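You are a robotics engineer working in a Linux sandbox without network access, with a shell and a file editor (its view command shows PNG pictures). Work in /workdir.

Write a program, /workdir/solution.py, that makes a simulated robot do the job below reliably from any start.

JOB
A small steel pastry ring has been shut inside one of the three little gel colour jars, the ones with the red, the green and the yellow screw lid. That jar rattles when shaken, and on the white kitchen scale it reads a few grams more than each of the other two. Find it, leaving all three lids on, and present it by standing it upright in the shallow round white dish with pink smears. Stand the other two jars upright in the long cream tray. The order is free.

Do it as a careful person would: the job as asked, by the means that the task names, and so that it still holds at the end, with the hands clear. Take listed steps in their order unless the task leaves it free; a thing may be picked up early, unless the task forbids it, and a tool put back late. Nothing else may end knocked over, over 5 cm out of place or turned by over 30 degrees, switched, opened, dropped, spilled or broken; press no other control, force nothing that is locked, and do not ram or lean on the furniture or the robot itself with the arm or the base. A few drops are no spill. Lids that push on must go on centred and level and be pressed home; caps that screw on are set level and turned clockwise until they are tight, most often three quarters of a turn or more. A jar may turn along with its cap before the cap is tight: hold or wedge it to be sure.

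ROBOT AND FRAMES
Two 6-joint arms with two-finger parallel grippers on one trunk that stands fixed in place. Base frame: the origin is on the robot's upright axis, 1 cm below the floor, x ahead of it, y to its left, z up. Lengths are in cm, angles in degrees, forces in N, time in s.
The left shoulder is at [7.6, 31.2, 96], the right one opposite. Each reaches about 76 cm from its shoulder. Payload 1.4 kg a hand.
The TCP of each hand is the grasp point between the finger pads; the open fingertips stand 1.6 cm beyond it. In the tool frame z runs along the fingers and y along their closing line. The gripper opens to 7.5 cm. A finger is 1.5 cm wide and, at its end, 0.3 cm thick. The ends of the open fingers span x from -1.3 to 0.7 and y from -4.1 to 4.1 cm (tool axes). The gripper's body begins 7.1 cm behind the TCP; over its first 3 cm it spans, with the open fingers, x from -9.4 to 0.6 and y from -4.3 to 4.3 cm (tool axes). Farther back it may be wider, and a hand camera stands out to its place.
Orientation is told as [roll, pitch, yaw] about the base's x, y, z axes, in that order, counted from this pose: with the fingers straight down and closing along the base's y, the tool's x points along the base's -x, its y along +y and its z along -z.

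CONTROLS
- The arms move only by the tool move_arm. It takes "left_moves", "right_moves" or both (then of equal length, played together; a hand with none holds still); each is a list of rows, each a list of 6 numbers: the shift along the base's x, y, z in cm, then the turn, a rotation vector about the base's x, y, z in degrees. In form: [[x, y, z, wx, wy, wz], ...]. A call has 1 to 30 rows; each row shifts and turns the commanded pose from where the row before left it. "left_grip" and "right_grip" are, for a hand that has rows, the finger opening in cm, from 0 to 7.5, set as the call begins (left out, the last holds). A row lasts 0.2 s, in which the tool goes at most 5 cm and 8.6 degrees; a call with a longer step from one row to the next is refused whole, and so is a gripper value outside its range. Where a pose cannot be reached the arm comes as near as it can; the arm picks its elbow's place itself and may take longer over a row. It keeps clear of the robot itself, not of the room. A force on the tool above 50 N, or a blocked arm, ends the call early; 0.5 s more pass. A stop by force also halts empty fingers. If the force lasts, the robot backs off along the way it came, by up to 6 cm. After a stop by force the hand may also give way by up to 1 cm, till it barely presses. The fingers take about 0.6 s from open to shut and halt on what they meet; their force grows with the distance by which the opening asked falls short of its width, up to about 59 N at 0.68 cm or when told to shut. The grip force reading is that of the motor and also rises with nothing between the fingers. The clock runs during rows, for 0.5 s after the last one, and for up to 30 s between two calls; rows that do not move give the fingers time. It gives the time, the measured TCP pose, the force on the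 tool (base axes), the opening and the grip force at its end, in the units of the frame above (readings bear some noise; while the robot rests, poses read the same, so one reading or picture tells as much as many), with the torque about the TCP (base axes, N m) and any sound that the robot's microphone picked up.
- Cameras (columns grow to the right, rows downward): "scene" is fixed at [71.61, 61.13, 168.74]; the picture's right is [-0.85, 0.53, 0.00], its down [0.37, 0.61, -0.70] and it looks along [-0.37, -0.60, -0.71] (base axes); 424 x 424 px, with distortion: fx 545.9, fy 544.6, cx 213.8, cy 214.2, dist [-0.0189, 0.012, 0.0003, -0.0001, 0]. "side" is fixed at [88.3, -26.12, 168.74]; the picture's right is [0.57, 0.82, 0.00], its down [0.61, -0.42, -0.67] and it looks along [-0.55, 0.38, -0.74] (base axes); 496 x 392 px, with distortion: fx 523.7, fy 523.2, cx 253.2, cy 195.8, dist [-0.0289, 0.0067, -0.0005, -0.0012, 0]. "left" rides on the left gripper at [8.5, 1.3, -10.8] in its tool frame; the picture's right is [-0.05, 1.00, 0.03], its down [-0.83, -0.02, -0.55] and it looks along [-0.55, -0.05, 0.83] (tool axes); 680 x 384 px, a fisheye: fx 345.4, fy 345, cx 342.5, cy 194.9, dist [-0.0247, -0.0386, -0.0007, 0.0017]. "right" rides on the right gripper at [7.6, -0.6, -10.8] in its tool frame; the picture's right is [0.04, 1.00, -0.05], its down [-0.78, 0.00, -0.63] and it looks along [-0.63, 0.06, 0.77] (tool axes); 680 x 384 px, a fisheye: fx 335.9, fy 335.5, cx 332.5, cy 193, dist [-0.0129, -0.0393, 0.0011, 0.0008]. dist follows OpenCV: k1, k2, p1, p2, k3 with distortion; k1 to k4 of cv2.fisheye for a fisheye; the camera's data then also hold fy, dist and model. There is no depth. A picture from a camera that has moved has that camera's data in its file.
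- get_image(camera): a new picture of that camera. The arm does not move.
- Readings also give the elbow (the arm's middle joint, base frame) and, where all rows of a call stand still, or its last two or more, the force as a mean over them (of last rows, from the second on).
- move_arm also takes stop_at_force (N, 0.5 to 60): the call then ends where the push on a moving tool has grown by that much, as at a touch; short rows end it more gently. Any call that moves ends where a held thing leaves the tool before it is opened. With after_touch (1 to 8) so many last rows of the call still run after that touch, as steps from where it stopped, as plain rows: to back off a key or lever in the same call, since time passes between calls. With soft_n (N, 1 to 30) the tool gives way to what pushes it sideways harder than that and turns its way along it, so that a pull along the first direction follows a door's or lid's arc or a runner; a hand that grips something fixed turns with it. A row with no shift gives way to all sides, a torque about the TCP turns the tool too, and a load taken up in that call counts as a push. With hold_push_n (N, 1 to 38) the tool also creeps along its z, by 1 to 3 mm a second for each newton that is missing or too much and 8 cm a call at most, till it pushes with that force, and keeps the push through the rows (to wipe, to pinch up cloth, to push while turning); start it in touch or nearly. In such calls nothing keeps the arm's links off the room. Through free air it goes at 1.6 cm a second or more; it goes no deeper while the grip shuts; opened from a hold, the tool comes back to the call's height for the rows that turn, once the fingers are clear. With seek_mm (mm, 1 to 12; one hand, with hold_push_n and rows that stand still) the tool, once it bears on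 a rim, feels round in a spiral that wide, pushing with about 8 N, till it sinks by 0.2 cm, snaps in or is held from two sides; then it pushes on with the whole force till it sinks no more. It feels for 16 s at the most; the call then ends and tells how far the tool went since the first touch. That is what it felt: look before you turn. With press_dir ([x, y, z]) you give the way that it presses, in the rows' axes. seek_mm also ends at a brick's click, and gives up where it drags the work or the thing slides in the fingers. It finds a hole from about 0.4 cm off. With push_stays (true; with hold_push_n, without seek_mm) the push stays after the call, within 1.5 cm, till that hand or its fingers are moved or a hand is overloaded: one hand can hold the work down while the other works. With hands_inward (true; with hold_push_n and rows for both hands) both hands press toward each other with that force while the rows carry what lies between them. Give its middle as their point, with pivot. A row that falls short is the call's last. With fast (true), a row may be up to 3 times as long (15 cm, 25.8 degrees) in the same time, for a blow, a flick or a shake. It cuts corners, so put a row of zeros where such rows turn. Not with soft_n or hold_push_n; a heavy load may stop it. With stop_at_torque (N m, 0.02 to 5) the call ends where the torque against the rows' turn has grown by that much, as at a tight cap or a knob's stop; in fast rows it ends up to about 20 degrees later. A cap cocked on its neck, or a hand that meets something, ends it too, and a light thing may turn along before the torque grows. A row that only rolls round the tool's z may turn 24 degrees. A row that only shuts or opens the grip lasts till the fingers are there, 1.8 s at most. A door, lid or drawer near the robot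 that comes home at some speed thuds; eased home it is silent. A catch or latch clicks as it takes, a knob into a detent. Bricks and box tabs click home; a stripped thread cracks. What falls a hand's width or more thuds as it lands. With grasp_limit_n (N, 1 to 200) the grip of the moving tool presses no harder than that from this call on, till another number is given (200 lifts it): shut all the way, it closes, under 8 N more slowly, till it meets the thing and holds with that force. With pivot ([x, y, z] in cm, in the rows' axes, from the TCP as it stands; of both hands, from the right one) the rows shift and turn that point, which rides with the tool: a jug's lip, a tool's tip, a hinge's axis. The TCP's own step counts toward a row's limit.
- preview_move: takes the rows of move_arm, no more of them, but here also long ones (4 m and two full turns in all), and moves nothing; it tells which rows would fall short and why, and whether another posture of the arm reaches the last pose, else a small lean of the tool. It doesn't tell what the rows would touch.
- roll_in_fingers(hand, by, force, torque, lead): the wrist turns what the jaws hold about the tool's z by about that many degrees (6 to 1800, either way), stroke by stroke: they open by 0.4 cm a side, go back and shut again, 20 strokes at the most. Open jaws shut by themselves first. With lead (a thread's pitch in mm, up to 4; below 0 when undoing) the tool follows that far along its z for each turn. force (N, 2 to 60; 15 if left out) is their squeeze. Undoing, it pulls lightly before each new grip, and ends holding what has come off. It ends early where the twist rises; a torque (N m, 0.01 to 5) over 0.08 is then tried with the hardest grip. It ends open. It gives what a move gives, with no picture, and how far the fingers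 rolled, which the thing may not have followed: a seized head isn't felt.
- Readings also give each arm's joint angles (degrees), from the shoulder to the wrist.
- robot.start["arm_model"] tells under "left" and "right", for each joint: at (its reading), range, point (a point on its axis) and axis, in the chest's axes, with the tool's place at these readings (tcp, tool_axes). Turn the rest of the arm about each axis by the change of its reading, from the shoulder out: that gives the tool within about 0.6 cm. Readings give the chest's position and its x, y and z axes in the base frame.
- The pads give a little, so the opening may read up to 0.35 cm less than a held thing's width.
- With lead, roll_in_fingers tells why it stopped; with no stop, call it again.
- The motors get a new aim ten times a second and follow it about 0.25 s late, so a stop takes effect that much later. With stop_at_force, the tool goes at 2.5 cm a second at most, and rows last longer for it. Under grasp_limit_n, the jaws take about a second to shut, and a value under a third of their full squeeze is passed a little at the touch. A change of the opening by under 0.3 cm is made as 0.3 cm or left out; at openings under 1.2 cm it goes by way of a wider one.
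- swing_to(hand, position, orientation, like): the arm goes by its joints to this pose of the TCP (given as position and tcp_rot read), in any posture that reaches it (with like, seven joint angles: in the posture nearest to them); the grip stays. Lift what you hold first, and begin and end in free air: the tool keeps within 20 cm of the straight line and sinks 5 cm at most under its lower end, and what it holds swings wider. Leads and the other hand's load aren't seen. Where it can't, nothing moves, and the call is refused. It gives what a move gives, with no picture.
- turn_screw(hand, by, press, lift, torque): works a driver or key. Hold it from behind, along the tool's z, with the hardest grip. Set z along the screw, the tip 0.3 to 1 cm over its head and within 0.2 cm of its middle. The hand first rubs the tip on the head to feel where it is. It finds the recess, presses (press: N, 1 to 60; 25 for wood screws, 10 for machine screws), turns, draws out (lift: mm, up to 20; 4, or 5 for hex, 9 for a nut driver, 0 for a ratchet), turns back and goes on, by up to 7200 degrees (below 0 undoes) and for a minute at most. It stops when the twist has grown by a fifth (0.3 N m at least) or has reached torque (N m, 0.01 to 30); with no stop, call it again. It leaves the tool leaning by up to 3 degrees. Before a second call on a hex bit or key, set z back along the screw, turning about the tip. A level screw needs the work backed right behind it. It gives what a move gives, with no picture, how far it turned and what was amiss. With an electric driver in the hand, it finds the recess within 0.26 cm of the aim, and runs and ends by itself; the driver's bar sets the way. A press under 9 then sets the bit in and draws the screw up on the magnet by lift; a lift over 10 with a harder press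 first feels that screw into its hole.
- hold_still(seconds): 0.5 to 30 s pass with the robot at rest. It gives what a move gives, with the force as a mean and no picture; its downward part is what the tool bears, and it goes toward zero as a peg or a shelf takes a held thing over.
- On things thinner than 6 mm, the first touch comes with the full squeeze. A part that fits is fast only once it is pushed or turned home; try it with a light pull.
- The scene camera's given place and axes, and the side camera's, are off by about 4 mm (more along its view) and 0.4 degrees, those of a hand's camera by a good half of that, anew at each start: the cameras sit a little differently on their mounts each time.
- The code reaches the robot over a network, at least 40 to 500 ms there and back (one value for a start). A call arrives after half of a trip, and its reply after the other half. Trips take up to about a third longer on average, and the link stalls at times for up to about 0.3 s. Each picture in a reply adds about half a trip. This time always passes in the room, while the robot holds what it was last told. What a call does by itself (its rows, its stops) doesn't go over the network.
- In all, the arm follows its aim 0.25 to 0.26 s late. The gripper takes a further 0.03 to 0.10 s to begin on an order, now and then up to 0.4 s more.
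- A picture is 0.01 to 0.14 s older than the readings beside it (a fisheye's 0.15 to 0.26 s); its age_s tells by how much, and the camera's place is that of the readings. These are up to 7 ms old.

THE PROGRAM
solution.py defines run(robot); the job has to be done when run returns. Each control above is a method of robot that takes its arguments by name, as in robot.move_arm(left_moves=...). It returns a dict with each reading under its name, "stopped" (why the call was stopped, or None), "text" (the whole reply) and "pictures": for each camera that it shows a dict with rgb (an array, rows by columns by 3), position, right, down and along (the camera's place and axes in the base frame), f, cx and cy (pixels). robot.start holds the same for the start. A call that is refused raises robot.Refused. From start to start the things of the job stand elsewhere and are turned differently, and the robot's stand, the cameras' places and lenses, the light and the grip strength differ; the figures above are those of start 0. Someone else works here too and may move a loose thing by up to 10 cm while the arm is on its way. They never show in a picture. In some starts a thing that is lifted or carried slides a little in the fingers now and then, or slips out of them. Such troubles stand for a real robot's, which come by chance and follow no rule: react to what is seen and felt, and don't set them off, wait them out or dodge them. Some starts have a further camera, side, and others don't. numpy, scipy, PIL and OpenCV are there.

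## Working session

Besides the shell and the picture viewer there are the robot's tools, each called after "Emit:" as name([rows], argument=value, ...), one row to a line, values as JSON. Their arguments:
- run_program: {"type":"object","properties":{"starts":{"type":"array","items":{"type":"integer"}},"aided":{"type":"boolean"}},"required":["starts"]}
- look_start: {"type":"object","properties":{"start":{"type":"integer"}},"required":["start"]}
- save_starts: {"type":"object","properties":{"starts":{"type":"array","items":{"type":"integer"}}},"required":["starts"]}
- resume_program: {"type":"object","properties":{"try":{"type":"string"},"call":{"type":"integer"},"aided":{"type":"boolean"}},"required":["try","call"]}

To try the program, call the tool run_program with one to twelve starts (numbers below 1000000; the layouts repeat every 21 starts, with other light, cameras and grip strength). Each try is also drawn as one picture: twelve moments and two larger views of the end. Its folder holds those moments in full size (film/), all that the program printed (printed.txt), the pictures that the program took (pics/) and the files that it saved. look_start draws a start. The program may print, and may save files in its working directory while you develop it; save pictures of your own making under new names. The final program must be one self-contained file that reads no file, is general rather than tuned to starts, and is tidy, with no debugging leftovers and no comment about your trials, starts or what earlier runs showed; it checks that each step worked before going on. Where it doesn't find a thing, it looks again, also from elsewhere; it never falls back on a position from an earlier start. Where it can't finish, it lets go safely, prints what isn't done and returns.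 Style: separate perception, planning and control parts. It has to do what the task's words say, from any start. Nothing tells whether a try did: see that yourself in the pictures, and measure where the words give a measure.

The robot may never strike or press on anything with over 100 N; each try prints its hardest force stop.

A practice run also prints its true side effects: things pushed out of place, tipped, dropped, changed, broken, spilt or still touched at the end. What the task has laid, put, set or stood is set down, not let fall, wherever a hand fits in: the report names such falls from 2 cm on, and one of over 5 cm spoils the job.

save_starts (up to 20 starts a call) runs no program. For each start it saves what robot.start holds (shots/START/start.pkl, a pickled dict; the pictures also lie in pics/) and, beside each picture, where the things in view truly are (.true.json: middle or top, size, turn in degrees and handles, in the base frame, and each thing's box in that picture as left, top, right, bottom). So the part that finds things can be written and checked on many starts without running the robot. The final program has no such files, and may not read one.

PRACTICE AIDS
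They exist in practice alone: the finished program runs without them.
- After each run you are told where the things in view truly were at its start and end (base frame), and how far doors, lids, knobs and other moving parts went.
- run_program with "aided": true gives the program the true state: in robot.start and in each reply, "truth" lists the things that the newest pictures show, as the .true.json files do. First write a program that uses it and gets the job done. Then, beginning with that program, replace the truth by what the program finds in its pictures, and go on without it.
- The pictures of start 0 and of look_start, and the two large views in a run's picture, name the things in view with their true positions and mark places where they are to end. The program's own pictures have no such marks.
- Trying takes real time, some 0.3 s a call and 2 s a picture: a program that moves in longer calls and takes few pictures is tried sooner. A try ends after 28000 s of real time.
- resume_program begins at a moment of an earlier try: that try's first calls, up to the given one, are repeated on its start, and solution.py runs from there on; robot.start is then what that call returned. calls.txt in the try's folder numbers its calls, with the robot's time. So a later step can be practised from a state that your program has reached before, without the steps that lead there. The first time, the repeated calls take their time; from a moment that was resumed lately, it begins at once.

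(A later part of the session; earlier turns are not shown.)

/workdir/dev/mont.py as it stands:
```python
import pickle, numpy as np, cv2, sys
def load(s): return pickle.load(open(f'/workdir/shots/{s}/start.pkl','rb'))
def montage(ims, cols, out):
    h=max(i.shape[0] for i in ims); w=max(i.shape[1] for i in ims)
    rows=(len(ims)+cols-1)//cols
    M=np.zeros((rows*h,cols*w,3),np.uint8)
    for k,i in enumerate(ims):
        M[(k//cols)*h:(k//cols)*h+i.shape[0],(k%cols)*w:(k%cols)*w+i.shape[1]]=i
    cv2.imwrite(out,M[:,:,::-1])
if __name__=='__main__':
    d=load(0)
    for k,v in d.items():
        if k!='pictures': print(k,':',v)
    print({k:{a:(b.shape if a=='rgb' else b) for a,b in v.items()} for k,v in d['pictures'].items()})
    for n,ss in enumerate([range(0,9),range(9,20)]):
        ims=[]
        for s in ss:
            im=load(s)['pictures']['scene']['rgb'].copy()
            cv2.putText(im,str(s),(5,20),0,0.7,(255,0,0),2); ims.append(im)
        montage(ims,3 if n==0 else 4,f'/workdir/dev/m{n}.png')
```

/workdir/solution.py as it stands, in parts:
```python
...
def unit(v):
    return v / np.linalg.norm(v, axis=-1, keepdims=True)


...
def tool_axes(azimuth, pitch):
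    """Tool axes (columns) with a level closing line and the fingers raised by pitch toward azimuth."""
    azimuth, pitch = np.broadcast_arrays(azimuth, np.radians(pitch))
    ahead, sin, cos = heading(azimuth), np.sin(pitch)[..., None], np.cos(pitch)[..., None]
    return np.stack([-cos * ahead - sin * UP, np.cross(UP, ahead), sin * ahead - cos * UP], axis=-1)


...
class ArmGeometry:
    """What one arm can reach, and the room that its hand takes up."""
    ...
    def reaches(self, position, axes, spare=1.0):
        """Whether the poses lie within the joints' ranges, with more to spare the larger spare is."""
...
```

View /workdir/dev/m0.png

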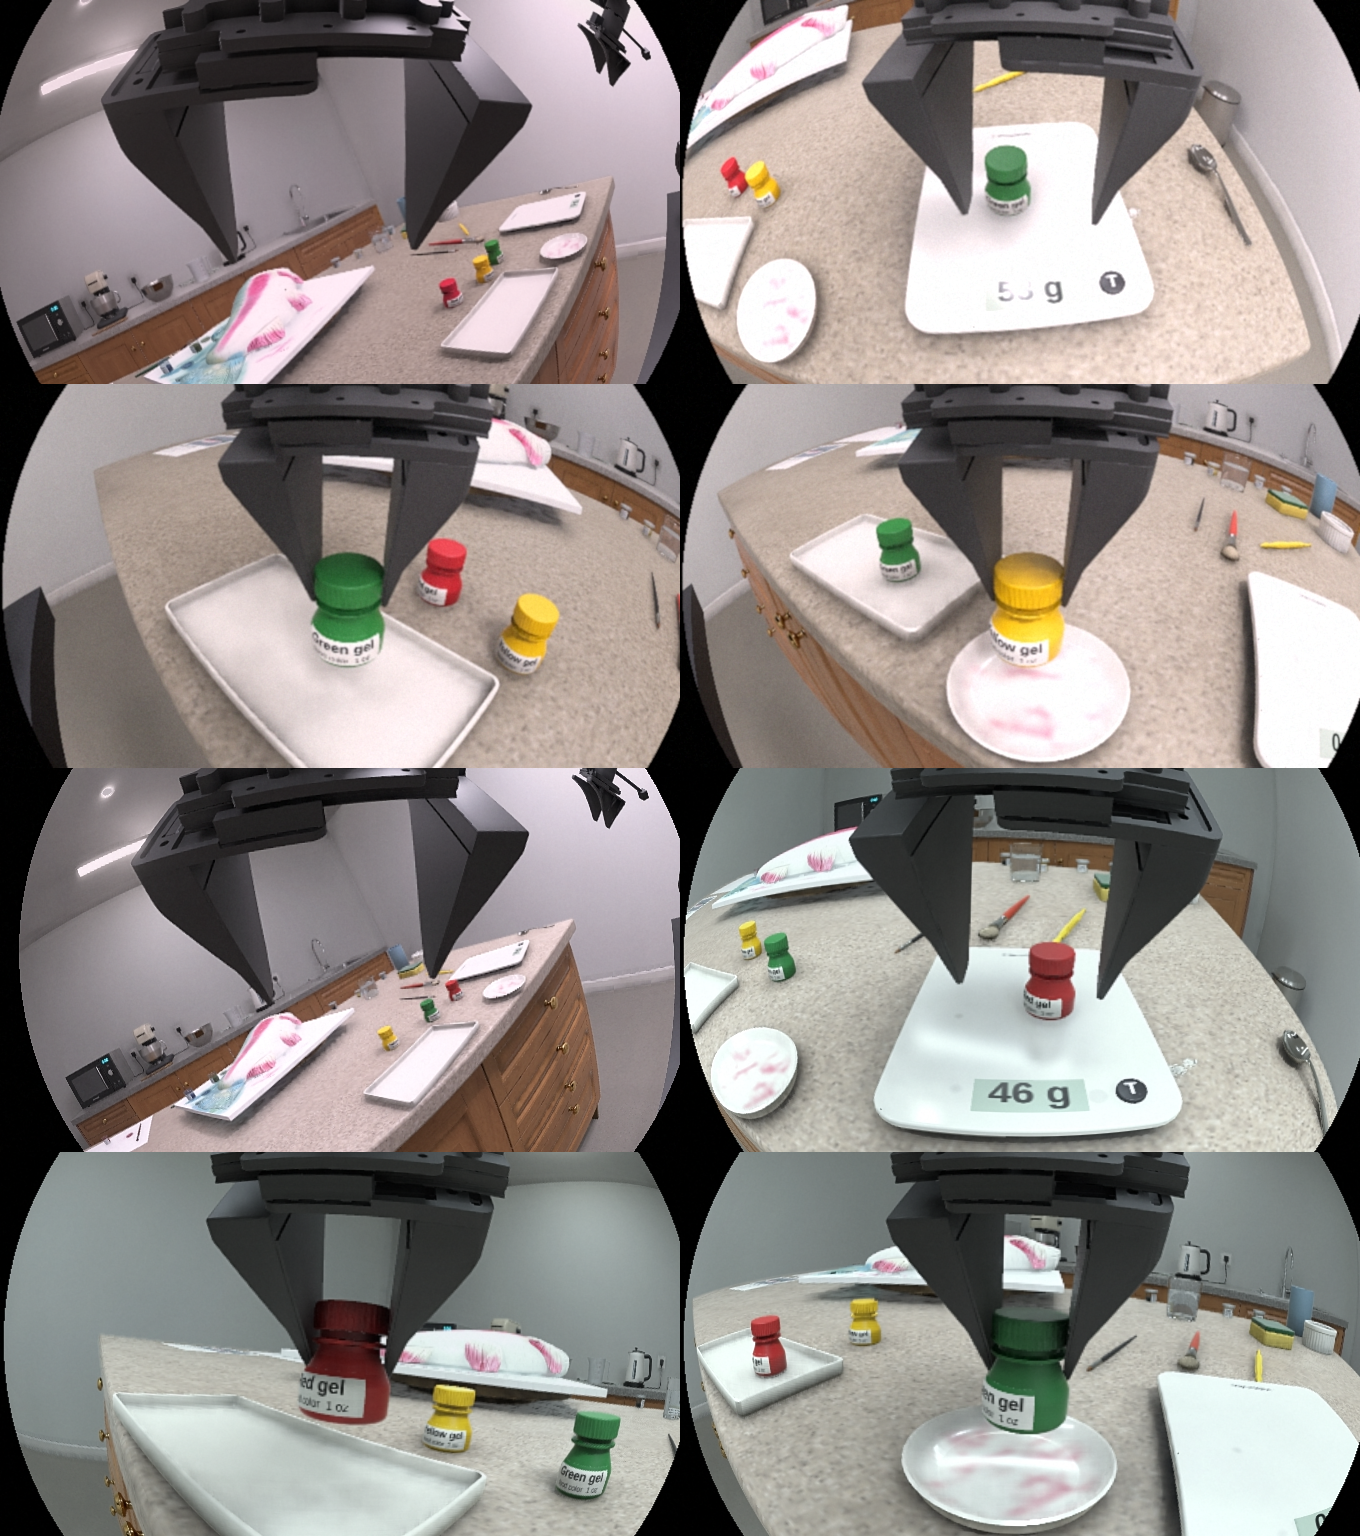

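```bash
cd /workdir/dev; cat > lookopt.py <<'E'
import sys;sys.path.insert(0,'..')
from solution import *
from mont import *
g=ArmGeometry(load(1),'right')
lens=np.array([8.2,0,-10.9]);gaze=unit(np.array([-.6,0,.8]));down=np.array([-.8,0,-.6]);right=np.array([0,1.,0])
P=np.array([(x,y,90.) for x in np.arange(33,70,3) for y in np.arange(-45,33,3)])
W=np.where(P[:,1]<15,1,.5)
res=[]
for x in (14,18,22,26,30,34):
 for y in (-34,-38,-42,-46,-50,-55):
  for z in range(104,140,4):
   pos=np.array([x,y,z],float)
   az,pi=np.meshgrid(np.arange(-180,180,5.),np.arange(-85,60,3.));az=az.ravel();pi=pi.ravel()
   A=tool_axes(az,pi);ok=g.reaches(pos,A,1.5)
   for a,p,R in zip(az[ok],pi[ok],A[ok]):
      c=pos+R@lens;d=P-c;r=np.linalg.norm(d,axis=1);t=(d/r[:,None])@R
      th=np.arccos(t@gaze);s=th/np.sin(th);u=s*(t@right);v=s*(t@down)
      vis=(np.abs(v)<.5)&(th<.93)&~((v>-.07)&(np.abs(u)<.33+.8*(v+.07)))
      q=np.sqrt(-d[:,2]/r)/r*50
      res.append(((vis*W*np.minimum(q,.8)).sum()/W.sum(),vis.mean(),x,y,z,a,p,c.round(0)))
res.sort(key=lambda r:-r[0])
for r in res[:8]: print(r)
print()
for r in [r for r in res if r[6]>0 and abs(r[5])<80][:14]: print(r)
E
python3 lookopt.py | sed 's/np.float64//g'
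```

```text
((0.580331306953386), (0.8964497041420119), 26, -34, 112, (-165.0), (-67.0), array([ 19., -36., 124.]))
((0.5744648026691441), (0.9201183431952663), 26, -34, 104, (-160.0), (-76.0), array([ 18., -37., 115.]))
((0.573133579037497), (0.9023668639053254), 26, -38, 112, (-165.0), (-67.0), array([ 19., -40., 124.]))
((0.5717471646264412), (0.8727810650887574), 26, -34, 108, (-165.0), (-70.0), array([ 19., -36., 119.]))
((0.5693134980634211), (0.878698224852071), 26, -38, 112, (-170.0), (-67.0), array([ 19., -39., 124.]))
((0.5679960333170226), (0.8757396449704142), 30, -42, 116, (-165.0), (-61.0), array([ 25., -43., 128.]))
((0.5666660034875162), (0.8994082840236687), 26, -34, 108, (-160.0), (-73.0), array([ 18., -37., 119.]))
((0.5665261834199449), (0.8609467455621301), 26, -38, 108, (-170.0), (-70.0), array([ 19., -39., 119.]))

((0.5654211772257407), (0.9023668639053254), 26, -34, 112, (10.0), (32.0), array([ 13., -36., 117.]))
((0.5646333582547687), (0.9378698224852071), 26, -34, 112, (15.0), (35.0), array([ 13., -37., 116.]))
((0.5614462799728912), (0.8816568047337278), 30, -34, 112, (15.0), (32.0), array([ 18., -37., 117.]))
((0.561094856936315), (0.908284023668639), 26, -34, 112, (10.0), (35.0), array([ 13., -36., 116.]))
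((0.5587407434665838), (0.893491124260355), 30, -34, 112, (20.0), (32.0), array([ 18., -38., 117.]))
((0.5586684327945725), (0.9230769230769231), 30, -34, 108, (20.0), (38.0), array([ 18., -39., 112.]))
((0.5582086867040008), (0.8668639053254438), 30, -34, 112, (15.0), (29.0), array([ 18., -37., 118.]))
((0.5579105075568499), (0.8698224852071006), 26, -34, 112, (5.0), (32.0), array([ 13., -35., 117.]))
((0.5578589091236311), (0.9437869822485208), 26, -34, 108, (15.0), (38.0), array([ 13., -37., 112.]))
((0.5574935006510809), (0.8550295857988166), 34, -34, 112, (20.0), (29.0), array([ 22., -38., 118.]))
((0.557212034760711), (0.9201183431952663), 26, -34, 108, (10.0), (38.0), array([ 13., -36., 112.]))
((0.5571860349023846), (0.893491124260355), 30, -38, 112, (15.0), (32.0), array([ 18., -41., 117.]))
((0.5558579878443528), (0.8431952662721893), 30, -34, 112, (10.0), (29.0), array([ 18., -36., 118.]))
((0.5550435692113058), (0.9023668639053254), 30, -34, 112, (20.0), (35.0), array([ 18., -38., 116.]))
```

Emit:
run_program(starts=[0,1,3,4,5,6,7,8,9,10,11,12], aided=true)

```text
start 0: the program ran to its end; ended at 229 s after 197 calls; force stops 0; side effects: none; picture: runs/011_start0/film.png
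truly, at the start (base frame, cm): gel color jar middle [53.8, 20.4, 93.1], turned -72.0 degrees; pot tray top [38.5, 18.3, 91.3], turned 111.0 degrees; gel color jar middle [56.6, -3.1, 93.1], turned -100.0 degrees; gel color jar middle [56.2, 8.4, 93.1], turned -71.0 degrees; mixing dish middle [42.9, -0.6, 91.7], turned -155.0 degrees; kitchen scale tare button middle [42.7, -21.0, 92.9], slid to -0.0 (shut 0.0, open 0.2); kitchen scale middle [52.7, -19.4, 91.9], turned -114.0 degrees; teaspoon middle [53.8, -36.7, 91.7], turned -41.0 degrees; pot tray middle [38.5, 18.3, 91.7], turned 111.0 degrees; top supply cabinet drawer middle [61.1, -13.9, 78.1], slid to 0.0 (shut 0.0, open 47.5); jar lid middle [56.6, -3.1, 95.0], turned -100.0 degrees; jar lid middle [53.8, 20.4, 95.0], turned -72.0 degrees; second supply cabinet drawer middle [61.1, -13.9, 63.9], slid to 0.0 (shut 0.0, open 47.5)
truly, at the end (base frame, cm): gel color jar middle [36.3, 23.4, 93.5], turned -76.0 degrees; pot tray top [38.5, 18.3, 91.3], turned 111.0 degrees; gel color jar middle [39.8, 14.7, 93.5], turned -76.0 degrees; gel color jar middle [43.0, 0.3, 93.5], turned -67.0 degrees; mixing dish middle [43.1, -0.4, 91.7], turned -155.0 degrees; jar lid middle [36.3, 23.4, 95.4], turned -76.0 degrees; kitchen scale tare button middle [42.7, -21.0, 92.9], slid to -0.0 (shut 0.0, open 0.2); pot tray middle [38.5, 18.3, 91.7], turned 111.0 degrees; jar lid middle [39.8, 14.7, 95.4], turned -76.0 degrees; teaspoon middle [53.8, -36.7, 91.7], turned -41.0 degrees; kitchen scale middle [52.7, -19.4, 91.9], turned -114.0 degrees; jar lid middle [43.0, 0.2, 95.4], turned -67.0 degrees
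truly, parts that move: kitchen scale tare button slides from 0 (shut) to 2 (open) mm: -0 at the start, -0 to -0 on the way, -0 at the end; top supply cabinet drawer slides from 0 (shut) to 475 (open) mm: 0 at the start, 0 to 0 on the way, 0 at the end; second supply cabinet drawer slides from 0 (shut) to 475 (open) mm: 0 at the start, 0 to 0 on the way, 0 at the end; right island cupboard door turns from 0 (shut) to 108 (open) degrees: 0 at the start, 0 to 0 on the way, 0 at the end

start 1: the program ran to its end; ended at 203 s after 191 calls; force stops 0; side effects: none; picture: runs/011_start1/film.png
truly, at the start (base frame, cm): gel color jar middle [51.0, 7.8, 92.4], turned -103.0 degrees; pot tray top [40.4, 18.7, 90.6], turned -174.0 degrees; gel color jar middle [52.5, -1.6, 92.4], turned -80.0 degrees; gel color jar middle [51.6, -8.8, 92.4], turned -92.0 degrees; mixing dish middle [41.9, -3.0, 91.0], turned 74.0 degrees; pot tray middle [40.4, 18.7, 91.0], turned -174.0 degrees; kitchen scale tare button middle [42.4, -39.9, 92.2], slid to -0.0 (shut 0.0, open 0.2); teaspoon middle [46.4, -47.9, 91.0], turned 29.0 degrees; kitchen scale middle [46.9, -30.7, 91.2], turned -58.0 degrees; jar lid middle [51.0, 7.8, 94.3], turned -103.0 degrees; jar lid middle [52.5, -1.6, 94.3], turned -80.0 degrees; jar lid middle [51.6, -8.8, 94.3], turned -92.0 degrees
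truly, at the end (base frame, cm): gel color jar middle [43.8, 19.1, 92.8], turned -79.0 degrees; pot tray top [40.4, 18.7, 90.6], turned -174.0 degrees; gel color jar middle [42.0, -3.2, 92.8], turned -75.0 degrees; gel color jar middle [36.3, 18.3, 92.8], turned -61.0 degrees; mixing dish middle [41.9, -3.0, 91.0], turned 74.0 degrees; jar lid middle [36.3, 18.3, 94.7], turned -61.0 degrees; kitchen scale tare button middle [42.4, -39.9, 92.2], slid to -0.0 (shut 0.0, open 0.2); jar lid middle [43.8, 19.1, 94.7], turned -78.0 degrees; kitchen scale middle [46.9, -30.7, 91.2], turned -58.0 degrees; pot tray middle [40.4, 18.7, 91.0], turned -174.0 degrees; teaspoon middle [46.4, -47.9, 91.0], turned 29.0 degrees; jar lid middle [42.0, -3.2, 94.7], turned -75.0 degrees
truly, parts that move: kitchen scale tare button slides from 0 (shut) to 2 (open) mm: -0 at the start, -0 to -0 on the way, -0 at the end; top supply cabinet drawer slides from 0 (shut) to 475 (open) mm: 0 at the start, 0 to 0 on the way, 0 at the end; second supply cabinet drawer slides from 0 (shut) to 475 (open) mm: 0 at the start, 0 to 0 on the way, 0 at the end; right island cupboard door turns from 0 (shut) to 108 (open) degrees: 0 at the start, 0 to 0 on the way, 0 at the end

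start 3: the program ran to its end; ended at 279 s after 242 calls; force stops 0; side effects: none; picture: runs/011_start3/film.png
truly, at the start (base frame, cm): gel color jar middle [54.1, -7.7, 91.3], turned -75.0 degrees; pot tray top [46.0, 12.3, 89.5], turned -95.0 degrees; gel color jar middle [54.9, 1.8, 91.3], turned -92.0 degrees; gel color jar middle [56.5, 10.7, 91.3], turned -80.0 degrees; mixing dish middle [45.3, -7.3, 89.9], turned -21.0 degrees; kitchen scale tare button middle [38.6, -31.7, 91.1], slid to -0.0 (shut 0.0, open 0.2); kitchen scale middle [46.9, -25.7, 90.1], turned -87.0 degrees; pot tray middle [46.0, 12.3, 89.9], turned -95.0 degrees; teaspoon middle [51.3, -44.5, 89.9], turned -71.0 degrees; top supply cabinet drawer middle [58.2, -22.3, 76.3], slid to 0.0 (shut 0.0, open 47.5); jar lid middle [54.1, -7.7, 93.2], turned -75.0 degrees; jar lid middle [56.5, 10.7, 93.2], turned -80.0 degrees; jar lid middle [54.9, 1.8, 93.2], turned -92.0 degrees; second supply cabinet drawer middle [58.2, -22.3, 62.1], slid to 0.0 (shut 0.0, open 47.5); wide brush middle [73.1, -21.2, 89.8], turned 110.0 degrees; right island cupboard door middle [39.3, 21.7, 49.8], turned to 0.0 degrees (shut 0.0, open 108.0)
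truly, at the end (base frame, cm): gel color jar middle [46.3, 6.6, 91.7], turned 157.0 degrees; pot tray top [46.0, 12.3, 89.5], turned -95.0 degrees; gel color jar middle [45.8, -8.1, 91.7], turned -97.0 degrees; gel color jar middle [47.4, 15.9, 91.7], turned -67.0 degrees; mixing dish middle [45.3, -7.3, 89.9], turned -21.0 degrees; kitchen scale tare button middle [37.6, -33.8, 91.1], slid to -0.0 (shut 0.0, open 0.2); kitchen scale middle [46.6, -29.1, 90.1], turned -95.0 degrees; jar lid middle [47.4, 15.9, 93.6], turned -67.0 degrees; teaspoon middle [51.3, -44.5, 89.9], turned -71.0 degrees; jar lid middle [45.8, -8.1, 93.6], turned -97.0 degrees; pot tray middle [46.0, 12.3, 89.9], turned -95.0 degrees; jar lid middle [46.3, 6.6, 93.6], turned 157.0 degrees
truly, parts that move: kitchen scale tare button slides from 0 (shut) to 2 (open) mm: -0 at the start, -0 to -0 on the way, -0 at the end; top supply cabinet drawer slides from 0 (shut) to 475 (open) mm: 0 at the start, 0 to 0 on the way, 0 at the end; second supply cabinet drawer slides from 0 (shut) to 475 (open) mm: 0 at the start, 0 to 0 on the way, 0 at the end; right island cupboard door turns from 0 (shut) to 108 (open) degrees: 0 at the start, 0 to 0 on the way, 0 at the end

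start 4: the program ran to its end; ended at 225 s after 185 calls; force stops 0; side effects: none; picture: runs/011_start4/film.png
truly, at the start (base frame, cm): gel color jar middle [57.8, 5.8, 91.4], turned -73.0 degrees; pot tray top [45.6, 6.6, 89.6], turned 73.0 degrees; gel color jar middle [57.9, -1.1, 91.4], turned -93.0 degrees; gel color jar middle [56.3, -9.8, 91.4], turned -99.0 degrees; mixing dish middle [44.2, -11.5, 90.0], turned 172.0 degrees; kitchen scale tare button middle [42.4, -37.7, 91.2], slid to -0.0 (shut 0.0, open 0.2); kitchen scale middle [52.1, -34.5, 90.2], turned -104.0 degrees; pot tray middle [45.6, 6.6, 90.0], turned 73.0 degrees; teaspoon middle [51.7, -52.9, 90.0], turned -18.0 degrees; top supply cabinet drawer middle [61.2, -25.3, 76.4], slid to 0.0 (shut 0.0, open 47.5); jar lid middle [56.3, -9.8, 93.3], turned -99.0 degrees; jar lid middle [57.8, 5.8, 93.3], turned -73.0 degrees; bag of sugar middle [52.4, 37.3, 57.7], turned -105.0 degrees; jar lid middle [57.9, -1.1, 93.3], turned -93.0 degrees; second supply cabinet drawer middle [61.2, -25.3, 62.2], slid to 0.0 (shut 0.0, open 47.5); right island cupboard door middle [40.7, 18.0, 49.9], turned to 0.0 degrees (shut 0.0, open 108.0)
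truly, at the end (base frame, cm): gel color jar middle [48.1, 9.6, 91.8], turned -59.0 degrees; pot tray top [45.6, 6.6, 89.6], turned 73.0 degrees; gel color jar middle [45.7, -13.6, 91.8], turned -106.0 degrees; gel color jar middle [45.2, 1.0, 91.8], turned -87.0 degrees; mixing dish middle [44.5, -11.7, 90.0], turned 172.0 degrees; kitchen scale tare button middle [42.4, -37.7, 91.2], slid to -0.0 (shut 0.0, open 0.2); kitchen scale middle [52.1, -34.5, 90.2], turned -104.0 degrees; jar lid middle [45.7, -13.6, 93.7], turned -106.0 degrees; jar lid middle [48.1, 9.6, 93.7], turned -59.0 degrees; teaspoon middle [51.7, -52.9, 90.0], turned -18.0 degrees; pot tray middle [45.6, 6.6, 90.0], turned 73.0 degrees; jar lid middle [45.2, 1.0, 93.7], turned -87.0 degrees
truly, parts that move: kitchen scale tare button slides from 0 (shut) to 2 (open) mm: -0 at the start, -0 to -0 on the way, -0 at the end; top supply cabinet drawer slides from 0 (shut) to 475 (open) mm: 0 at the start, 0 to 0 on the way, 0 at the end; second supply cabinet drawer slides from 0 (shut) to 475 (open) mm: 0 at the start, 0 to 0 on the way, 0 at the end; right island cupboard door turns from 0 (shut) to 108 (open) degrees: 0 at the start, 0 to 0 on the way, 0 at the end

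start 5: the program ran to its end; ended at 203 s after 185 calls; force stops 0; side effects: none; picture: runs/011_start5/film.png
truly, at the start (base frame, cm): gel color jar middle [56.3, -1.6, 92.3], turned -78.0 degrees; pot tray top [43.4, 17.6, 90.5], turned -86.0 degrees; gel color jar middle [54.8, 7.0, 92.3], turned -103.0 degrees; gel color jar middle [57.0, 15.2, 92.3], turned -81.0 degrees; mixing dish middle [46.3, 0.2, 90.9], turned 14.0 degrees; kitchen scale tare button middle [42.7, -29.8, 92.1], slid to -0.0 (shut 0.0, open 0.2); pot tray middle [43.4, 17.6, 90.9], turned -86.0 degrees; kitchen scale middle [50.9, -23.7, 91.1], turned -86.0 degrees; jar lid middle [57.0, 15.2, 94.2], turned -81.0 degrees; jar lid middle [54.8, 7.0, 94.2], turned -103.0 degrees; teaspoon middle [57.2, -44.1, 90.9], turned 11.0 degrees; top supply cabinet drawer middle [61.7, -15.8, 77.3], slid to 0.0 (shut 0.0, open 47.5); jar lid middle [56.3, -1.6, 94.2], turned -78.0 degrees; right island cupboard door middle [38.5, 26.1, 50.8], turned to 0.0 degrees (shut 0.0, open 108.0); second supply cabinet drawer middle [61.7, -15.8, 63.1], slid to 0.0 (shut 0.0, open 47.5)
truly, at the end (base frame, cm): gel color jar middle [44.1, 13.7, 92.7], turned -59.0 degrees; pot tray top [43.4, 17.6, 90.5], turned -86.0 degrees; gel color jar middle [46.3, 0.4, 92.7], turned -101.0 degrees; gel color jar middle [42.9, 22.5, 92.7], turned -72.0 degrees; mixing dish middle [46.3, 0.2, 90.9], turned 14.0 degrees; kitchen scale tare button middle [42.7, -29.8, 92.1], slid to -0.0 (shut 0.0, open 0.2); jar lid middle [42.9, 22.5, 94.6], turned -72.0 degrees; pot tray middle [43.4, 17.6, 90.9], turned -86.0 degrees; jar lid middle [44.1, 13.7, 94.6], turned -59.0 degrees; kitchen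 scale middle [50.9, -23.7, 91.1], turned -86.0 degrees; teaspoon middle [57.2, -44.1, 90.9], turned 11.0 degrees; jar lid middle [46.3, 0.4, 94.6], turned -101.0 degrees
truly, parts that move: kitchen scale tare button slides from 0 (shut) to 2 (open) mm: -0 at the start, -0 to -0 on the way, -0 at the end; top supply cabinet drawer slides from 0 (shut) to 475 (open) mm: 0 at the start, 0 to 0 on the way, 0 at the end; right island cupboard door turns from 0 (shut) to 108 (open) degrees: 0 at the start, 0 to 0 on the way, 0 at the end; second supply cabinet drawer slides from 0 (shut) to 475 (open) mm: 0 at the start, 0 to 0 on the way, 0 at the end

start 6: the program crashed; ended at 47 s after 35 calls; force stops 0; side effects: scale was pushed out of place; picture: runs/011_start6/film.png
truly, at the start (base frame, cm): gel color jar middle [54.7, 17.8, 92.4], turned -85.0 degrees; pot tray top [44.2, 21.4, 90.6], turned 91.0 degrees; gel color jar middle [55.6, 5.5, 92.4], turned -96.0 degrees; gel color jar middle [55.4, -5.1, 92.4], turned -102.0 degrees; mixing dish middle [46.9, -3.7, 91.0], turned -91.0 degrees; pot tray middle [44.2, 21.4, 91.0], turned 91.0 degrees; kitchen scale tare button middle [48.0, -19.7, 92.2], slid to -0.0 (shut 0.0, open 0.2); teaspoon middle [49.2, -40.3, 91.0], turned -44.0 degrees; jar lid middle [54.7, 17.8, 94.3], turned -85.0 degrees; kitchen scale middle [57.8, -22.3, 91.2], turned -138.0 degrees; jar lid middle [55.6, 5.5, 94.3], turned -96.0 degrees; top supply cabinet drawer middle [61.3, -16.0, 77.4], slid to 0.0 (shut 0.0, open 47.5); jar lid middle [55.4, -5.1, 94.3], turned -102.0 degrees; right island cupboard door middle [38.4, 26.1, 50.9], turned to 0.0 degrees (shut 0.0, open 108.0); second supply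 cabinet drawer middle [61.3, -16.0, 63.2], slid to 0.0 (shut 0.0, open 47.5)
truly, at the end (base frame, cm): gel color jar middle [54.7, 17.8, 92.4], turned -85.0 degrees; pot tray top [44.2, 21.4, 90.6], turned 91.0 degrees; gel color jar middle [55.6, 5.5, 92.4], turned -96.0 degrees; gel color jar middle [61.3, -38.1, 94.2], turned -137.0 degrees; mixing dish middle [46.9, -3.7, 91.0], turned -91.0 degrees; jar lid middle [61.3, -38.1, 96.1], turned -137.0 degrees; kitchen scale tare button middle [54.8, -31.2, 92.2], slid to -0.0 (shut 0.0, open 0.2); kitchen scale middle [63.3, -36.7, 91.2], turned -156.0 degrees; teaspoon middle [49.2, -40.3, 91.0], turned -44.0 degrees; top supply cabinet drawer middle [61.3, -16.0, 77.4], slid to 0.0 (shut 0.0, open 47.5); modelling tool middle [80.3, -18.2, 90.8], turned 115.0 degrees; pot tray middle [44.2, 21.4, 91.0], turned 91.0 degrees; wide brush middle [75.4, -7.2, 90.9], turned 80.0 degrees; jar lid middle [54.7, 17.8, 94.3], turned -85.0 degrees; second supply cabinet drawer middle [61.3, -16.0, 63.2], slid to 0.0 (shut 0.0, open 47.5); fine brush middle [82.6, -3.2, 90.6], turned 89.0 degrees
truly, parts that move: kitchen scale tare button slides from 0 (shut) to 2 (open) mm: -0 at the start, -0 to -0 on the way, -0 at the end; top supply cabinet drawer slides from 0 (shut) to 475 (open) mm: 0 at the start, 0 to 0 on the way, 0 at the end; right island cupboard door turns from 0 (shut) to 108 (open) degrees: 0 at the start, 0 to 0 on the way, 0 at the end; second supply cabinet drawer slides from 0 (shut) to 475 (open) mm: 0 at the start, 0 to 0 on the way, 0 at the end
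Traceback (most recent call last):
  File "solution.py", line 503, in run
    try: job(robot)
         ~~~^^^^^^^
  File "solution.py", line 562, in job
    a.follow([within_reach(g,Pose(stand_off(g,P.position,3),P.axes),.3)],NEAR_SPEED)
    ~~~~~~~~^^^^^^^^^^^^^^^^^^^^^^^^^^^^^^^^^^^^^^^^^^^^^^^^^^^^^^^^^^^^^^^^^^^^^^^^
  File "solution.py", line 441, in follow
    raise Setback(f"the {self.hand} arm stopped short ({self.reply['stopped'] or 'pose not reached'})")
<run_path>.Setback: the right arm stopped short (pose not reached)

start 7: the program ran to its end; ended at 258 s after 216 calls; force stops 0; side effects: none; picture: runs/011_start7/film.png
truly, at the start (base frame, cm): gel color jar middle [59.0, 15.5, 91.2], turned -92.0 degrees; pot tray top [47.7, 14.9, 89.4], turned -89.0 degrees; gel color jar middle [61.6, -7.6, 91.2], turned -106.0 degrees; gel color jar middle [61.2, 3.9, 91.2], turned -76.0 degrees; mixing dish middle [44.3, -3.6, 89.9], turned -2.0 degrees; kitchen scale tare button middle [53.2, -32.0, 91.1], slid to -0.0 (shut 0.0, open 0.2); pot tray middle [47.7, 14.9, 89.8], turned -89.0 degrees; kitchen scale middle [60.1, -24.4, 90.0], turned -75.0 degrees; jar lid middle [59.0, 15.5, 93.1], turned -92.0 degrees; teaspoon middle [60.2, -46.7, 89.9], turned -1.0 degrees; top supply cabinet drawer middle [64.8, -18.7, 76.3], slid to 0.0 (shut 0.0, open 47.5); jar lid middle [61.6, -7.6, 93.1], turned -106.0 degrees; jar lid middle [61.2, 3.9, 93.1], turned -76.0 degrees; right island cupboard door middle [43.0, 23.9, 49.7], turned to 0.0 degrees (shut 0.0, open 108.0); second supply cabinet drawer middle [64.8, -18.7, 62.1], slid to 0.0 (shut 0.0, open 47.5)
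truly, at the end (base frame, cm): gel color jar middle [48.2, 18.5, 91.6], turned -91.0 degrees; pot tray top [47.7, 14.9, 89.4], turned -89.0 degrees; gel color jar middle [48.2, 9.5, 91.6], turned -85.0 degrees; gel color jar middle [44.7, -4.2, 91.6], turned -83.0 degrees; mixing dish middle [44.3, -3.6, 89.9], turned -2.0 degrees; jar lid middle [48.2, 18.5, 93.5], turned -91.0 degrees; kitchen scale tare button middle [53.2, -32.0, 91.1], slid to -0.0 (shut 0.0, open 0.2); pot tray middle [47.7, 14.9, 89.8], turned -89.0 degrees; jar lid middle [48.2, 9.5, 93.5], turned -85.0 degrees; jar lid middle [44.7, -4.2, 93.5], turned -83.0 degrees; kitchen scale middle [60.1, -24.4, 90.0], turned -75.0 degrees; teaspoon middle [60.2, -46.7, 89.9], turned -1.0 degrees
truly, parts that move: kitchen scale tare button slides from 0 (shut) to 2 (open) mm: -0 at the start, -0 to -0 on the way, -0 at the end; top supply cabinet drawer slides from 0 (shut) to 475 (open) mm: 0 at the start, 0 to 0 on the way, 0 at the end; right island cupboard door turns from 0 (shut) to 108 (open) degrees: 0 at the start, 0 to 0 on the way, 0 at the end; second supply cabinet drawer slides from 0 (shut) to 475 (open) mm: 0 at the start, 0 to 0 on the way, 0 at the end

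start 8: the program ran to its end; ended at 215 s after 187 calls; force stops 0; side effects: none; picture: runs/011_start8/film.png
truly, at the start (base frame, cm): gel color jar middle [50.9, -4.1, 93.1], turned -91.0 degrees; pot tray top [40.1, 7.6, 91.3], turned -94.0 degrees; gel color jar middle [52.1, 7.7, 93.1], turned -98.0 degrees; gel color jar middle [50.2, -12.1, 93.1], turned -78.0 degrees; mixing dish middle [40.2, -11.9, 91.7], turned 68.0 degrees; kitchen scale tare button middle [33.0, -37.7, 92.9], slid to -0.0 (shut 0.0, open 0.2); teaspoon middle [40.2, -52.5, 91.7], turned 1.0 degrees; kitchen scale middle [42.4, -33.9, 91.9], turned -101.0 degrees; pot tray middle [40.1, 7.6, 91.7], turned -94.0 degrees; jar lid middle [52.1, 7.7, 95.0], turned -98.0 degrees; jar lid middle [50.9, -4.1, 95.0], turned -91.0 degrees; jar lid middle [50.2, -12.1, 95.0], turned -78.0 degrees; top supply cabinet drawer middle [54.5, -26.3, 78.1], slid to 0.0 (shut 0.0, open 47.5)
truly, at the end (base frame, cm): gel color jar middle [41.1, -12.2, 93.5], turned -93.0 degrees; pot tray top [40.1, 7.6, 91.3], turned -94.0 degrees; gel color jar middle [41.2, 11.8, 93.5], turned -89.0 degrees; gel color jar middle [40.5, 2.5, 93.5], turned -56.0 degrees; mixing dish middle [40.5, -11.7, 91.7], turned 68.0 degrees; kitchen scale tare button middle [33.0, -37.7, 92.9], slid to -0.0 (shut 0.0, open 0.2); kitchen scale middle [42.4, -33.9, 91.9], turned -101.0 degrees; teaspoon middle [40.2, -52.5, 91.7], turned 1.0 degrees; jar lid middle [41.2, 11.8, 95.4], turned -89.0 degrees; jar lid middle [41.1, -12.2, 95.4], turned -93.0 degrees; pot tray middle [40.1, 7.6, 91.7], turned -94.0 degrees; jar lid middle [40.5, 2.5, 95.4], turned -56.0 degrees; top supply cabinet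 drawer middle [54.5, -26.3, 78.1], slid to 0.0 (shut 0.0, open 47.5)
truly, parts that move: kitchen scale tare button slides from 0 (shut) to 2 (open) mm: -0 at the start, -0 to -0 on the way, -0 at the end; top supply cabinet drawer slides from 0 (shut) to 475 (open) mm: 0 at the start, 0 to 0 on the way, 0 at the end; second supply cabinet drawer slides from 0 (shut) to 475 (open) mm: 0 at the start, 0 to 0 on the way, 0 at the end; wooden turntable turns from 0 (shut) to 360 (open) degrees: -0 at the start, -0 to -0 on the way, -0 at the end; right island cupboard door turns from 0 (shut) to 108 (open) degrees: 0 at the start, 0 to 0 on the way, 0 at the end

start 9: the program ran to its end; ended at 184 s after 187 calls; force stops 0; side effects: none; picture: runs/011_start9/film.png
truly, at the start (base frame, cm): gel color jar middle [51.3, -19.8, 91.4], turned -96.0 degrees; pot tray top [40.4, 9.9, 89.6], turned 97.0 degrees; gel color jar middle [53.7, 0.1, 91.4], turned -107.0 degrees; gel color jar middle [54.7, -10.3, 91.4], turned -113.0 degrees; mixing dish middle [41.7, -13.1, 90.1], turned 101.0 degrees; kitchen scale tare button middle [34.5, -37.8, 91.3], slid to -0.0 (shut 0.0, open 0.2); pot tray middle [40.4, 9.9, 90.0], turned 97.0 degrees; teaspoon middle [42.4, -51.2, 90.1], turned 31.0 degrees; kitchen scale middle [43.6, -33.3, 90.2], turned -96.0 degrees; bag of sugar middle [50.6, 30.8, 57.8], turned -79.0 degrees; jar lid middle [53.7, 0.1, 93.3], turned -107.0 degrees; jar lid middle [51.3, -19.8, 93.3], turned -96.0 degrees; left island cupboard door middle [41.8, 42.2, 49.9], turned to 0.0 degrees (shut 0.0, open 108.0); right island cupboard door middle [39.3, 13.5, 49.9], turned to 0.0 degrees (shut 0.0, open 108.0); top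 supply cabinet drawer middle [55.4, -31.7, 76.5], slid to 0.0 (shut 0.0, open 47.5)
truly, at the end (base frame, cm): gel color jar middle [40.8, 6.6, 91.8], turned -62.0 degrees; pot tray top [40.4, 9.9, 89.6], turned 97.0 degrees; gel color jar middle [39.4, 16.0, 91.8], turned -83.0 degrees; gel color jar middle [42.1, -12.3, 91.8], turned -111.0 degrees; mixing dish middle [41.7, -13.1, 90.1], turned 101.0 degrees; kitchen scale tare button middle [34.5, -37.8, 91.3], slid to -0.0 (shut 0.0, open 0.2); kitchen scale middle [43.6, -33.3, 90.2], turned -96.0 degrees; jar lid middle [39.4, 16.0, 93.7], turned -83.0 degrees; teaspoon middle [42.4, -51.2, 90.1], turned 31.0 degrees; jar lid middle [42.1, -12.3, 93.7], turned -111.0 degrees; pot tray middle [40.4, 9.9, 90.0], turned 97.0 degrees; jar lid middle [40.8, 6.6, 93.7], turned -62.0 degrees
truly, parts that move: kitchen scale tare button slides from 0 (shut) to 2 (open) mm: -0 at the start, -0 to -0 on the way, -0 at the end; left island cupboard door turns from 0 (shut) to 108 (open) degrees: 0 at the start, 0 to 0 on the way, 0 at the end; right island cupboard door turns from 0 (shut) to 108 (open) degrees: 0 at the start, 0 to 0 on the way, 0 at the end; top supply cabinet drawer slides from 0 (shut) to 475 (open) mm: 0 at the start, 0 to 0 on the way, 0 at the end; second supply cabinet drawer slides from 0 (shut) to 475 (open) mm: 0 at the start, 0 to 0 on the way, 0 at the end

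start 10: the program ran to its end; ended at 195 s after 194 calls; force stops 0; side effects: none; picture: runs/011_start10/film.png
truly, at the start (base frame, cm): gel color jar middle [58.5, 10.6, 91.1], turned -77.0 degrees; pot tray top [46.8, 15.7, 89.3], turned -86.0 degrees; gel color jar middle [57.0, -13.1, 91.1], turned -86.0 degrees; gel color jar middle [57.5, -0.7, 91.1], turned -96.0 degrees; mixing dish middle [47.2, -4.8, 89.7], turned 51.0 degrees; kitchen scale tare button middle [44.2, -32.0, 90.9], slid to -0.0 (shut 0.0, open 0.2); pot tray middle [46.8, 15.7, 89.7], turned -86.0 degrees; kitchen scale middle [54.1, -29.5, 89.9], turned -109.0 degrees; jar lid middle [57.0, -13.1, 93.0], turned -86.0 degrees; teaspoon middle [56.1, -48.5, 89.7], turned 8.0 degrees; top supply cabinet drawer middle [61.5, -24.8, 76.1], slid to 0.0 (shut 0.0, open 47.5); jar lid middle [58.5, 10.6, 93.0], turned -77.0 degrees; jar lid middle [57.5, -0.7, 93.0], turned -96.0 degrees; second supply cabinet drawer middle [61.5, -24.8, 62.0], slid to 0.0 (shut 0.0, open 47.5); bag of sugar middle [56.4, 33.6, 57.5], turned -99.0 degrees; right island cupboard door middle [42.8, 19.3, 49.6], turned to 0.0 degrees (shut 0.0, open 108.0)
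truly, at the end (base frame, cm): gel color jar middle [46.5, 20.0, 91.5], turned -67.0 degrees; pot tray top [46.8, 15.7, 89.3], turned -86.0 degrees; gel color jar middle [47.6, 10.9, 91.5], turned -59.0 degrees; gel color jar middle [47.1, -5.1, 91.5], turned -93.0 degrees; mixing dish middle [47.2, -4.8, 89.7], turned 51.0 degrees; kitchen scale tare button middle [44.2, -32.0, 90.9], slid to -0.0 (shut 0.0, open 0.2); jar lid middle [46.5, 20.0, 93.4], turned -67.0 degrees; kitchen scale middle [54.1, -29.5, 89.9], turned -109.0 degrees; pot tray middle [46.8, 15.7, 89.7], turned -86.0 degrees; jar lid middle [47.6, 10.9, 93.4], turned -59.0 degrees; teaspoon middle [56.1, -48.5, 89.7], turned 8.0 degrees; jar lid middle [47.1, -5.1, 93.4], turned -93.0 degrees
truly, parts that move: kitchen scale tare button slides from 0 (shut) to 2 (open) mm: -0 at the start, -0 to -0 on the way, -0 at the end; top supply cabinet drawer slides from 0 (shut) to 475 (open) mm: 0 at the start, 0 to 0 on the way, 0 at the end; second supply cabinet drawer slides from 0 (shut) to 475 (open) mm: 0 at the start, 0 to 0 on the way, 0 at the end; right island cupboard door turns from 0 (shut) to 108 (open) degrees: 0 at the start, 0 to 0 on the way, 0 at the end; wooden turntable turns from 0 (shut) to 360 (open) degrees: -0 at the start, -0 to -0 on the way, -0 at the end

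start 11: the program ran to its end; ended at 225 s after 211 calls; force stops 0; side effects: none; picture: runs/011_start11/film.png
truly, at the start (base frame, cm): gel color jar middle [57.7, -7.5, 92.7], turned -109.0 degrees; pot tray top [47.5, 14.6, 90.9], turned 80.0 degrees; gel color jar middle [57.5, 16.9, 92.7], turned -79.0 degrees; gel color jar middle [56.2, 3.7, 92.7], turned -106.0 degrees; mixing dish middle [46.0, -3.4, 91.3], turned -111.0 degrees; kitchen scale tare button middle [42.8, -30.6, 92.5], slid to -0.0 (shut 0.0, open 0.2); kitchen scale middle [50.9, -24.4, 91.5], turned -85.0 degrees; pot tray middle [47.5, 14.6, 91.3], turned 80.0 degrees; teaspoon middle [51.0, -43.8, 91.3], turned 25.0 degrees; jar lid middle [57.5, 16.9, 94.6], turned -79.0 degrees; top supply cabinet drawer middle [60.7, -18.0, 77.7], slid to 0.0 (shut 0.0, open 47.5); jar lid middle [57.7, -7.5, 94.6], turned -109.0 degrees; jar lid middle [56.2, 3.7, 94.6], turned -106.0 degrees; right island cupboard door middle [42.8, 26.5, 51.2], turned to 0.0 degrees (shut 0.0, open 108.0); second supply cabinet drawer middle [60.7, -18.0, 63.5], slid to 0.0 (shut 0.0, open 47.5); wide brush middle [75.2, -14.4, 91.2], turned 112.0 degrees
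truly, at the end (base frame, cm): gel color jar middle [47.1, 9.2, 93.1], turned -92.0 degrees; pot tray top [47.5, 14.6, 90.9], turned 80.0 degrees; gel color jar middle [48.6, 18.1, 93.1], turned -119.0 degrees; gel color jar middle [46.3, -4.2, 93.1], turned -111.0 degrees; mixing dish middle [46.0, -3.4, 91.3], turned -111.0 degrees; kitchen scale tare button middle [42.8, -30.6, 92.5], slid to -0.0 (shut 0.0, open 0.2); kitchen scale middle [50.9, -24.4, 91.5], turned -85.0 degrees; jar lid middle [48.6, 18.1, 95.0], turned -119.0 degrees; teaspoon middle [51.0, -43.8, 91.3], turned 25.0 degrees; pot tray middle [47.5, 14.6, 91.3], turned 80.0 degrees; jar lid middle [47.1, 9.2, 95.0], turned -92.0 degrees; jar lid middle [46.3, -4.2, 95.0], turned -111.0 degrees
truly, parts that move: kitchen scale tare button slides from 0 (shut) to 2 (open) mm: -0 at the start, -0 to -0 on the way, -0 at the end; top supply cabinet drawer slides from 0 (shut) to 475 (open) mm: 0 at the start, 0 to 0 on the way, 0 at the end; right island cupboard door turns from 0 (shut) to 108 (open) degrees: 0 at the start, 0 to 0 on the way, 0 at the end; second supply cabinet drawer slides from 0 (shut) to 475 (open) mm: 0 at the start, 0 to 0 on the way, 0 at the end

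start 12: the program ran to its end; ended at 230 s after 185 calls; force stops 0; side effects: none; picture: runs/011_start12/film.png
truly, at the start (base frame, cm): gel color jar middle [60.4, 10.8, 91.3], turned -84.0 degrees; pot tray top [45.1, 24.7, 89.5], turned -78.0 degrees; gel color jar middle [60.3, 20.0, 91.3], turned -78.0 degrees; gel color jar middle [61.5, 2.6, 91.3], turned -85.0 degrees; mixing dish middle [44.6, 2.7, 89.9], turned 113.0 degrees; kitchen scale tare button middle [47.5, -21.6, 91.1], slid to -0.0 (shut 0.0, open 0.2); pot tray middle [45.1, 24.7, 89.9], turned -78.0 degrees; teaspoon middle [53.4, -34.9, 89.9], turned -52.0 degrees; kitchen scale middle [56.2, -16.1, 90.1], turned -90.0 degrees; jar lid middle [60.3, 20.0, 93.2], turned -78.0 degrees; top supply cabinet drawer middle [65.6, -10.5, 76.3], slid to 0.0 (shut 0.0, open 47.5); jar lid middle [60.4, 10.8, 93.2], turned -84.0 degrees; jar lid middle [61.5, 2.6, 93.2], turned -85.0 degrees; right island cupboard door middle [40.8, 30.5, 49.8], turned to 0.0 degrees (shut 0.0, open 108.0); second supply cabinet drawer middle [65.6, -10.5, 62.1], slid to 0.0 (shut 0.0, open 47.5); wide brush middle [79.5, -5.2, 89.8], turned 91.0 degrees
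truly, at the end (base frame, cm): gel color jar middle [45.1, 2.9, 91.7], turned -97.0 degrees; pot tray top [45.1, 24.7, 89.5], turned -78.0 degrees; gel color jar middle [44.6, 28.9, 91.7], turned -55.0 degrees; gel color jar middle [46.4, 20.5, 91.7], turned -65.0 degrees; mixing dish middle [44.8, 2.9, 89.9], turned 113.0 degrees; jar lid middle [44.6, 28.9, 93.6], turned -55.0 degrees; jar lid middle [46.4, 20.5, 93.6], turned -65.0 degrees; pot tray middle [45.1, 24.7, 89.9], turned -78.0 degrees; kitchen scale tare button middle [47.5, -21.6, 91.1], slid to -0.0 (shut 0.0, open 0.2); teaspoon middle [53.4, -34.9, 89.9], turned -52.0 degrees; jar lid middle [45.1, 2.9, 93.6], turned -97.0 degrees; kitchen scale middle [56.2, -16.1, 90.1], turned -90.0 degrees
truly, parts that move: kitchen scale tare button slides from 0 (shut) to 2 (open) mm: -0 at the start, -0 to -0 on the way, -0 at the end; top supply cabinet drawer slides from 0 (shut) to 475 (open) mm: 0 at the start, 0 to 0 on the way, 0 at the end; right island cupboard door turns from 0 (shut) to 108 (open) degrees: 0 at the start, 0 to 0 on the way, 0 at the end; second supply cabinet drawer slides from 0 (shut) to 475 (open) mm: 0 at the start, 0 to 0 on the way, 0 at the end
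```

```bash
cd /workdir/runs; for s in 3 6; do echo == $s; cut -c1-230 011_start$s/out.txt; done; for s in 0 1 4 5 7 8 9 10 11 12; do echo == $s; grep -E "MOVED|TEXT|SETBACK|FALLEN|NO PLAN|False" 011_start$s/out.txt | cut -c1-230; done
```

```text
== 3
5.5 red scale right scale [ 46.9 -25.7] cost 0.5 pitch 28
  MOVED scale [46.9, -25.7, 90.1] [46.6, -29.1, 90.1] carry 26.8 [27.19, 36.15, 110.83] [46.81, -25.65, 96.21]
  TEXT 26.8 carry ['stopped in row 14 (right hand): the held thing left the tool; the commanded pose is now the measured one'] stopped in row 14 (right hand): the held thing left the tool; the commanded pose is now the measured on
  SETBACK the right arm stopped short (stopped in row 14 (right hand): the held thing left the tool; the commanded pose is now the measured one)
37.5 red scale right scale [ 46.6 -29.1] cost 0.8 pitch 12
    grip 3.1 held [ 0.4 -0.1  0.8] 1 3.1 hover [0.3 0.1 0.8] 2 3.08 ez -0.5 touch -0.79 True [ 0.4 -0.1  0.9] 2 3.08
74.2 red tray right tray [45.6  7.8] cost 0.9 pitch 32
    grip 2.95 held [-0.1 -0.3  0.1] 1 2.92 hover [ 0.6 -1.1 -0.3] 1 2.92 ez 0.4 touch 0.46 True [ 0.7 -1.2 -0.3] 2 2.92
104.2 yellow scale right scale [ 46.6 -29.1] cost 1.7 pitch 38
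  TEXT 119.8 lift ['stopped in row 4 (right hand): the held thing left the tool; the commanded pose is now the measured one'] stopped in row 4 (right hand): the held thing left the tool; the commanded pose is now the measured one 
  SETBACK the right arm stopped short (stopped in row 4 (right hand): the held thing left the tool; the commanded pose is now the measured one)
131.3 yellow scale right scale [ 46.6 -29.1] cost 2.0 pitch 40
    grip 2.85 held [ 0.2 -1.1 -0.2] 2 2.85 hover [-0.4 -0.2  0.1] 5 2.8 ez -0.5 touch -0.05 True [-0.4 -0.1  0.2] 3 2.8
167.5 yellow dish right dish [45.3 -7.3] cost 0.1 pitch 16
    grip 2.9 held [ 0.1 -0.1  0.3] 0 2.9 hover [ 0.5 -0.8  0.3] 0 2.9 ez 0.2 touch -0.10 True [ 0.5 -0.8  0.2] 1 2.9
198.3 green scale right scale [ 46.6 -29.1] cost 4.4 pitch 52
    grip 3.15 held [ 0.8 -1.   0.1] 0 3.15 hover [ 0.1 -0.1  0.5] 2 3.05 ez -0.4 touch -0.35 True [ 0.2 -0.1  0.5] 3 3.05
240.6 green tray right tray [46.4 16.8] cost 3.1 pitch 46
    grip 2.85 held [-0.1 -0.4  0. ] 2 2.85 hover [ 0.8 -1.3 -0.5] 2 2.85 ez 0.2 touch 0.60 True [ 0.8 -1.2 -0.4] 2 2.85
== 6
5.8 green scale right scale [ 57.8 -22.3] cost 1.2 pitch 34
  MOVED scale [57.8, -22.3, 91.2] [62.0, -32.9, 91.2] carry 29.0 [27.17, 35.97, 110.82] [57.23, -21.11, 96.45]
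  MOVED scale [62.0, -32.9, 91.2] [63.4, -36.7, 91.2] carry 32.9 [27.17, 35.97, 110.82] [61.97, -32.67, 97.9]
  SETBACK the right arm stopped short (pose not reached)
== 0
== 1
== 4
  MOVED dish [44.3, -11.5, 90.0] [44.5, -11.7, 90.0] release 140.4 [27.03, 36.03, 110.66] [44.46, -11.48, 93.42]
== 5
== 7
== 8
== 9
== 10
== 11
== 12
```

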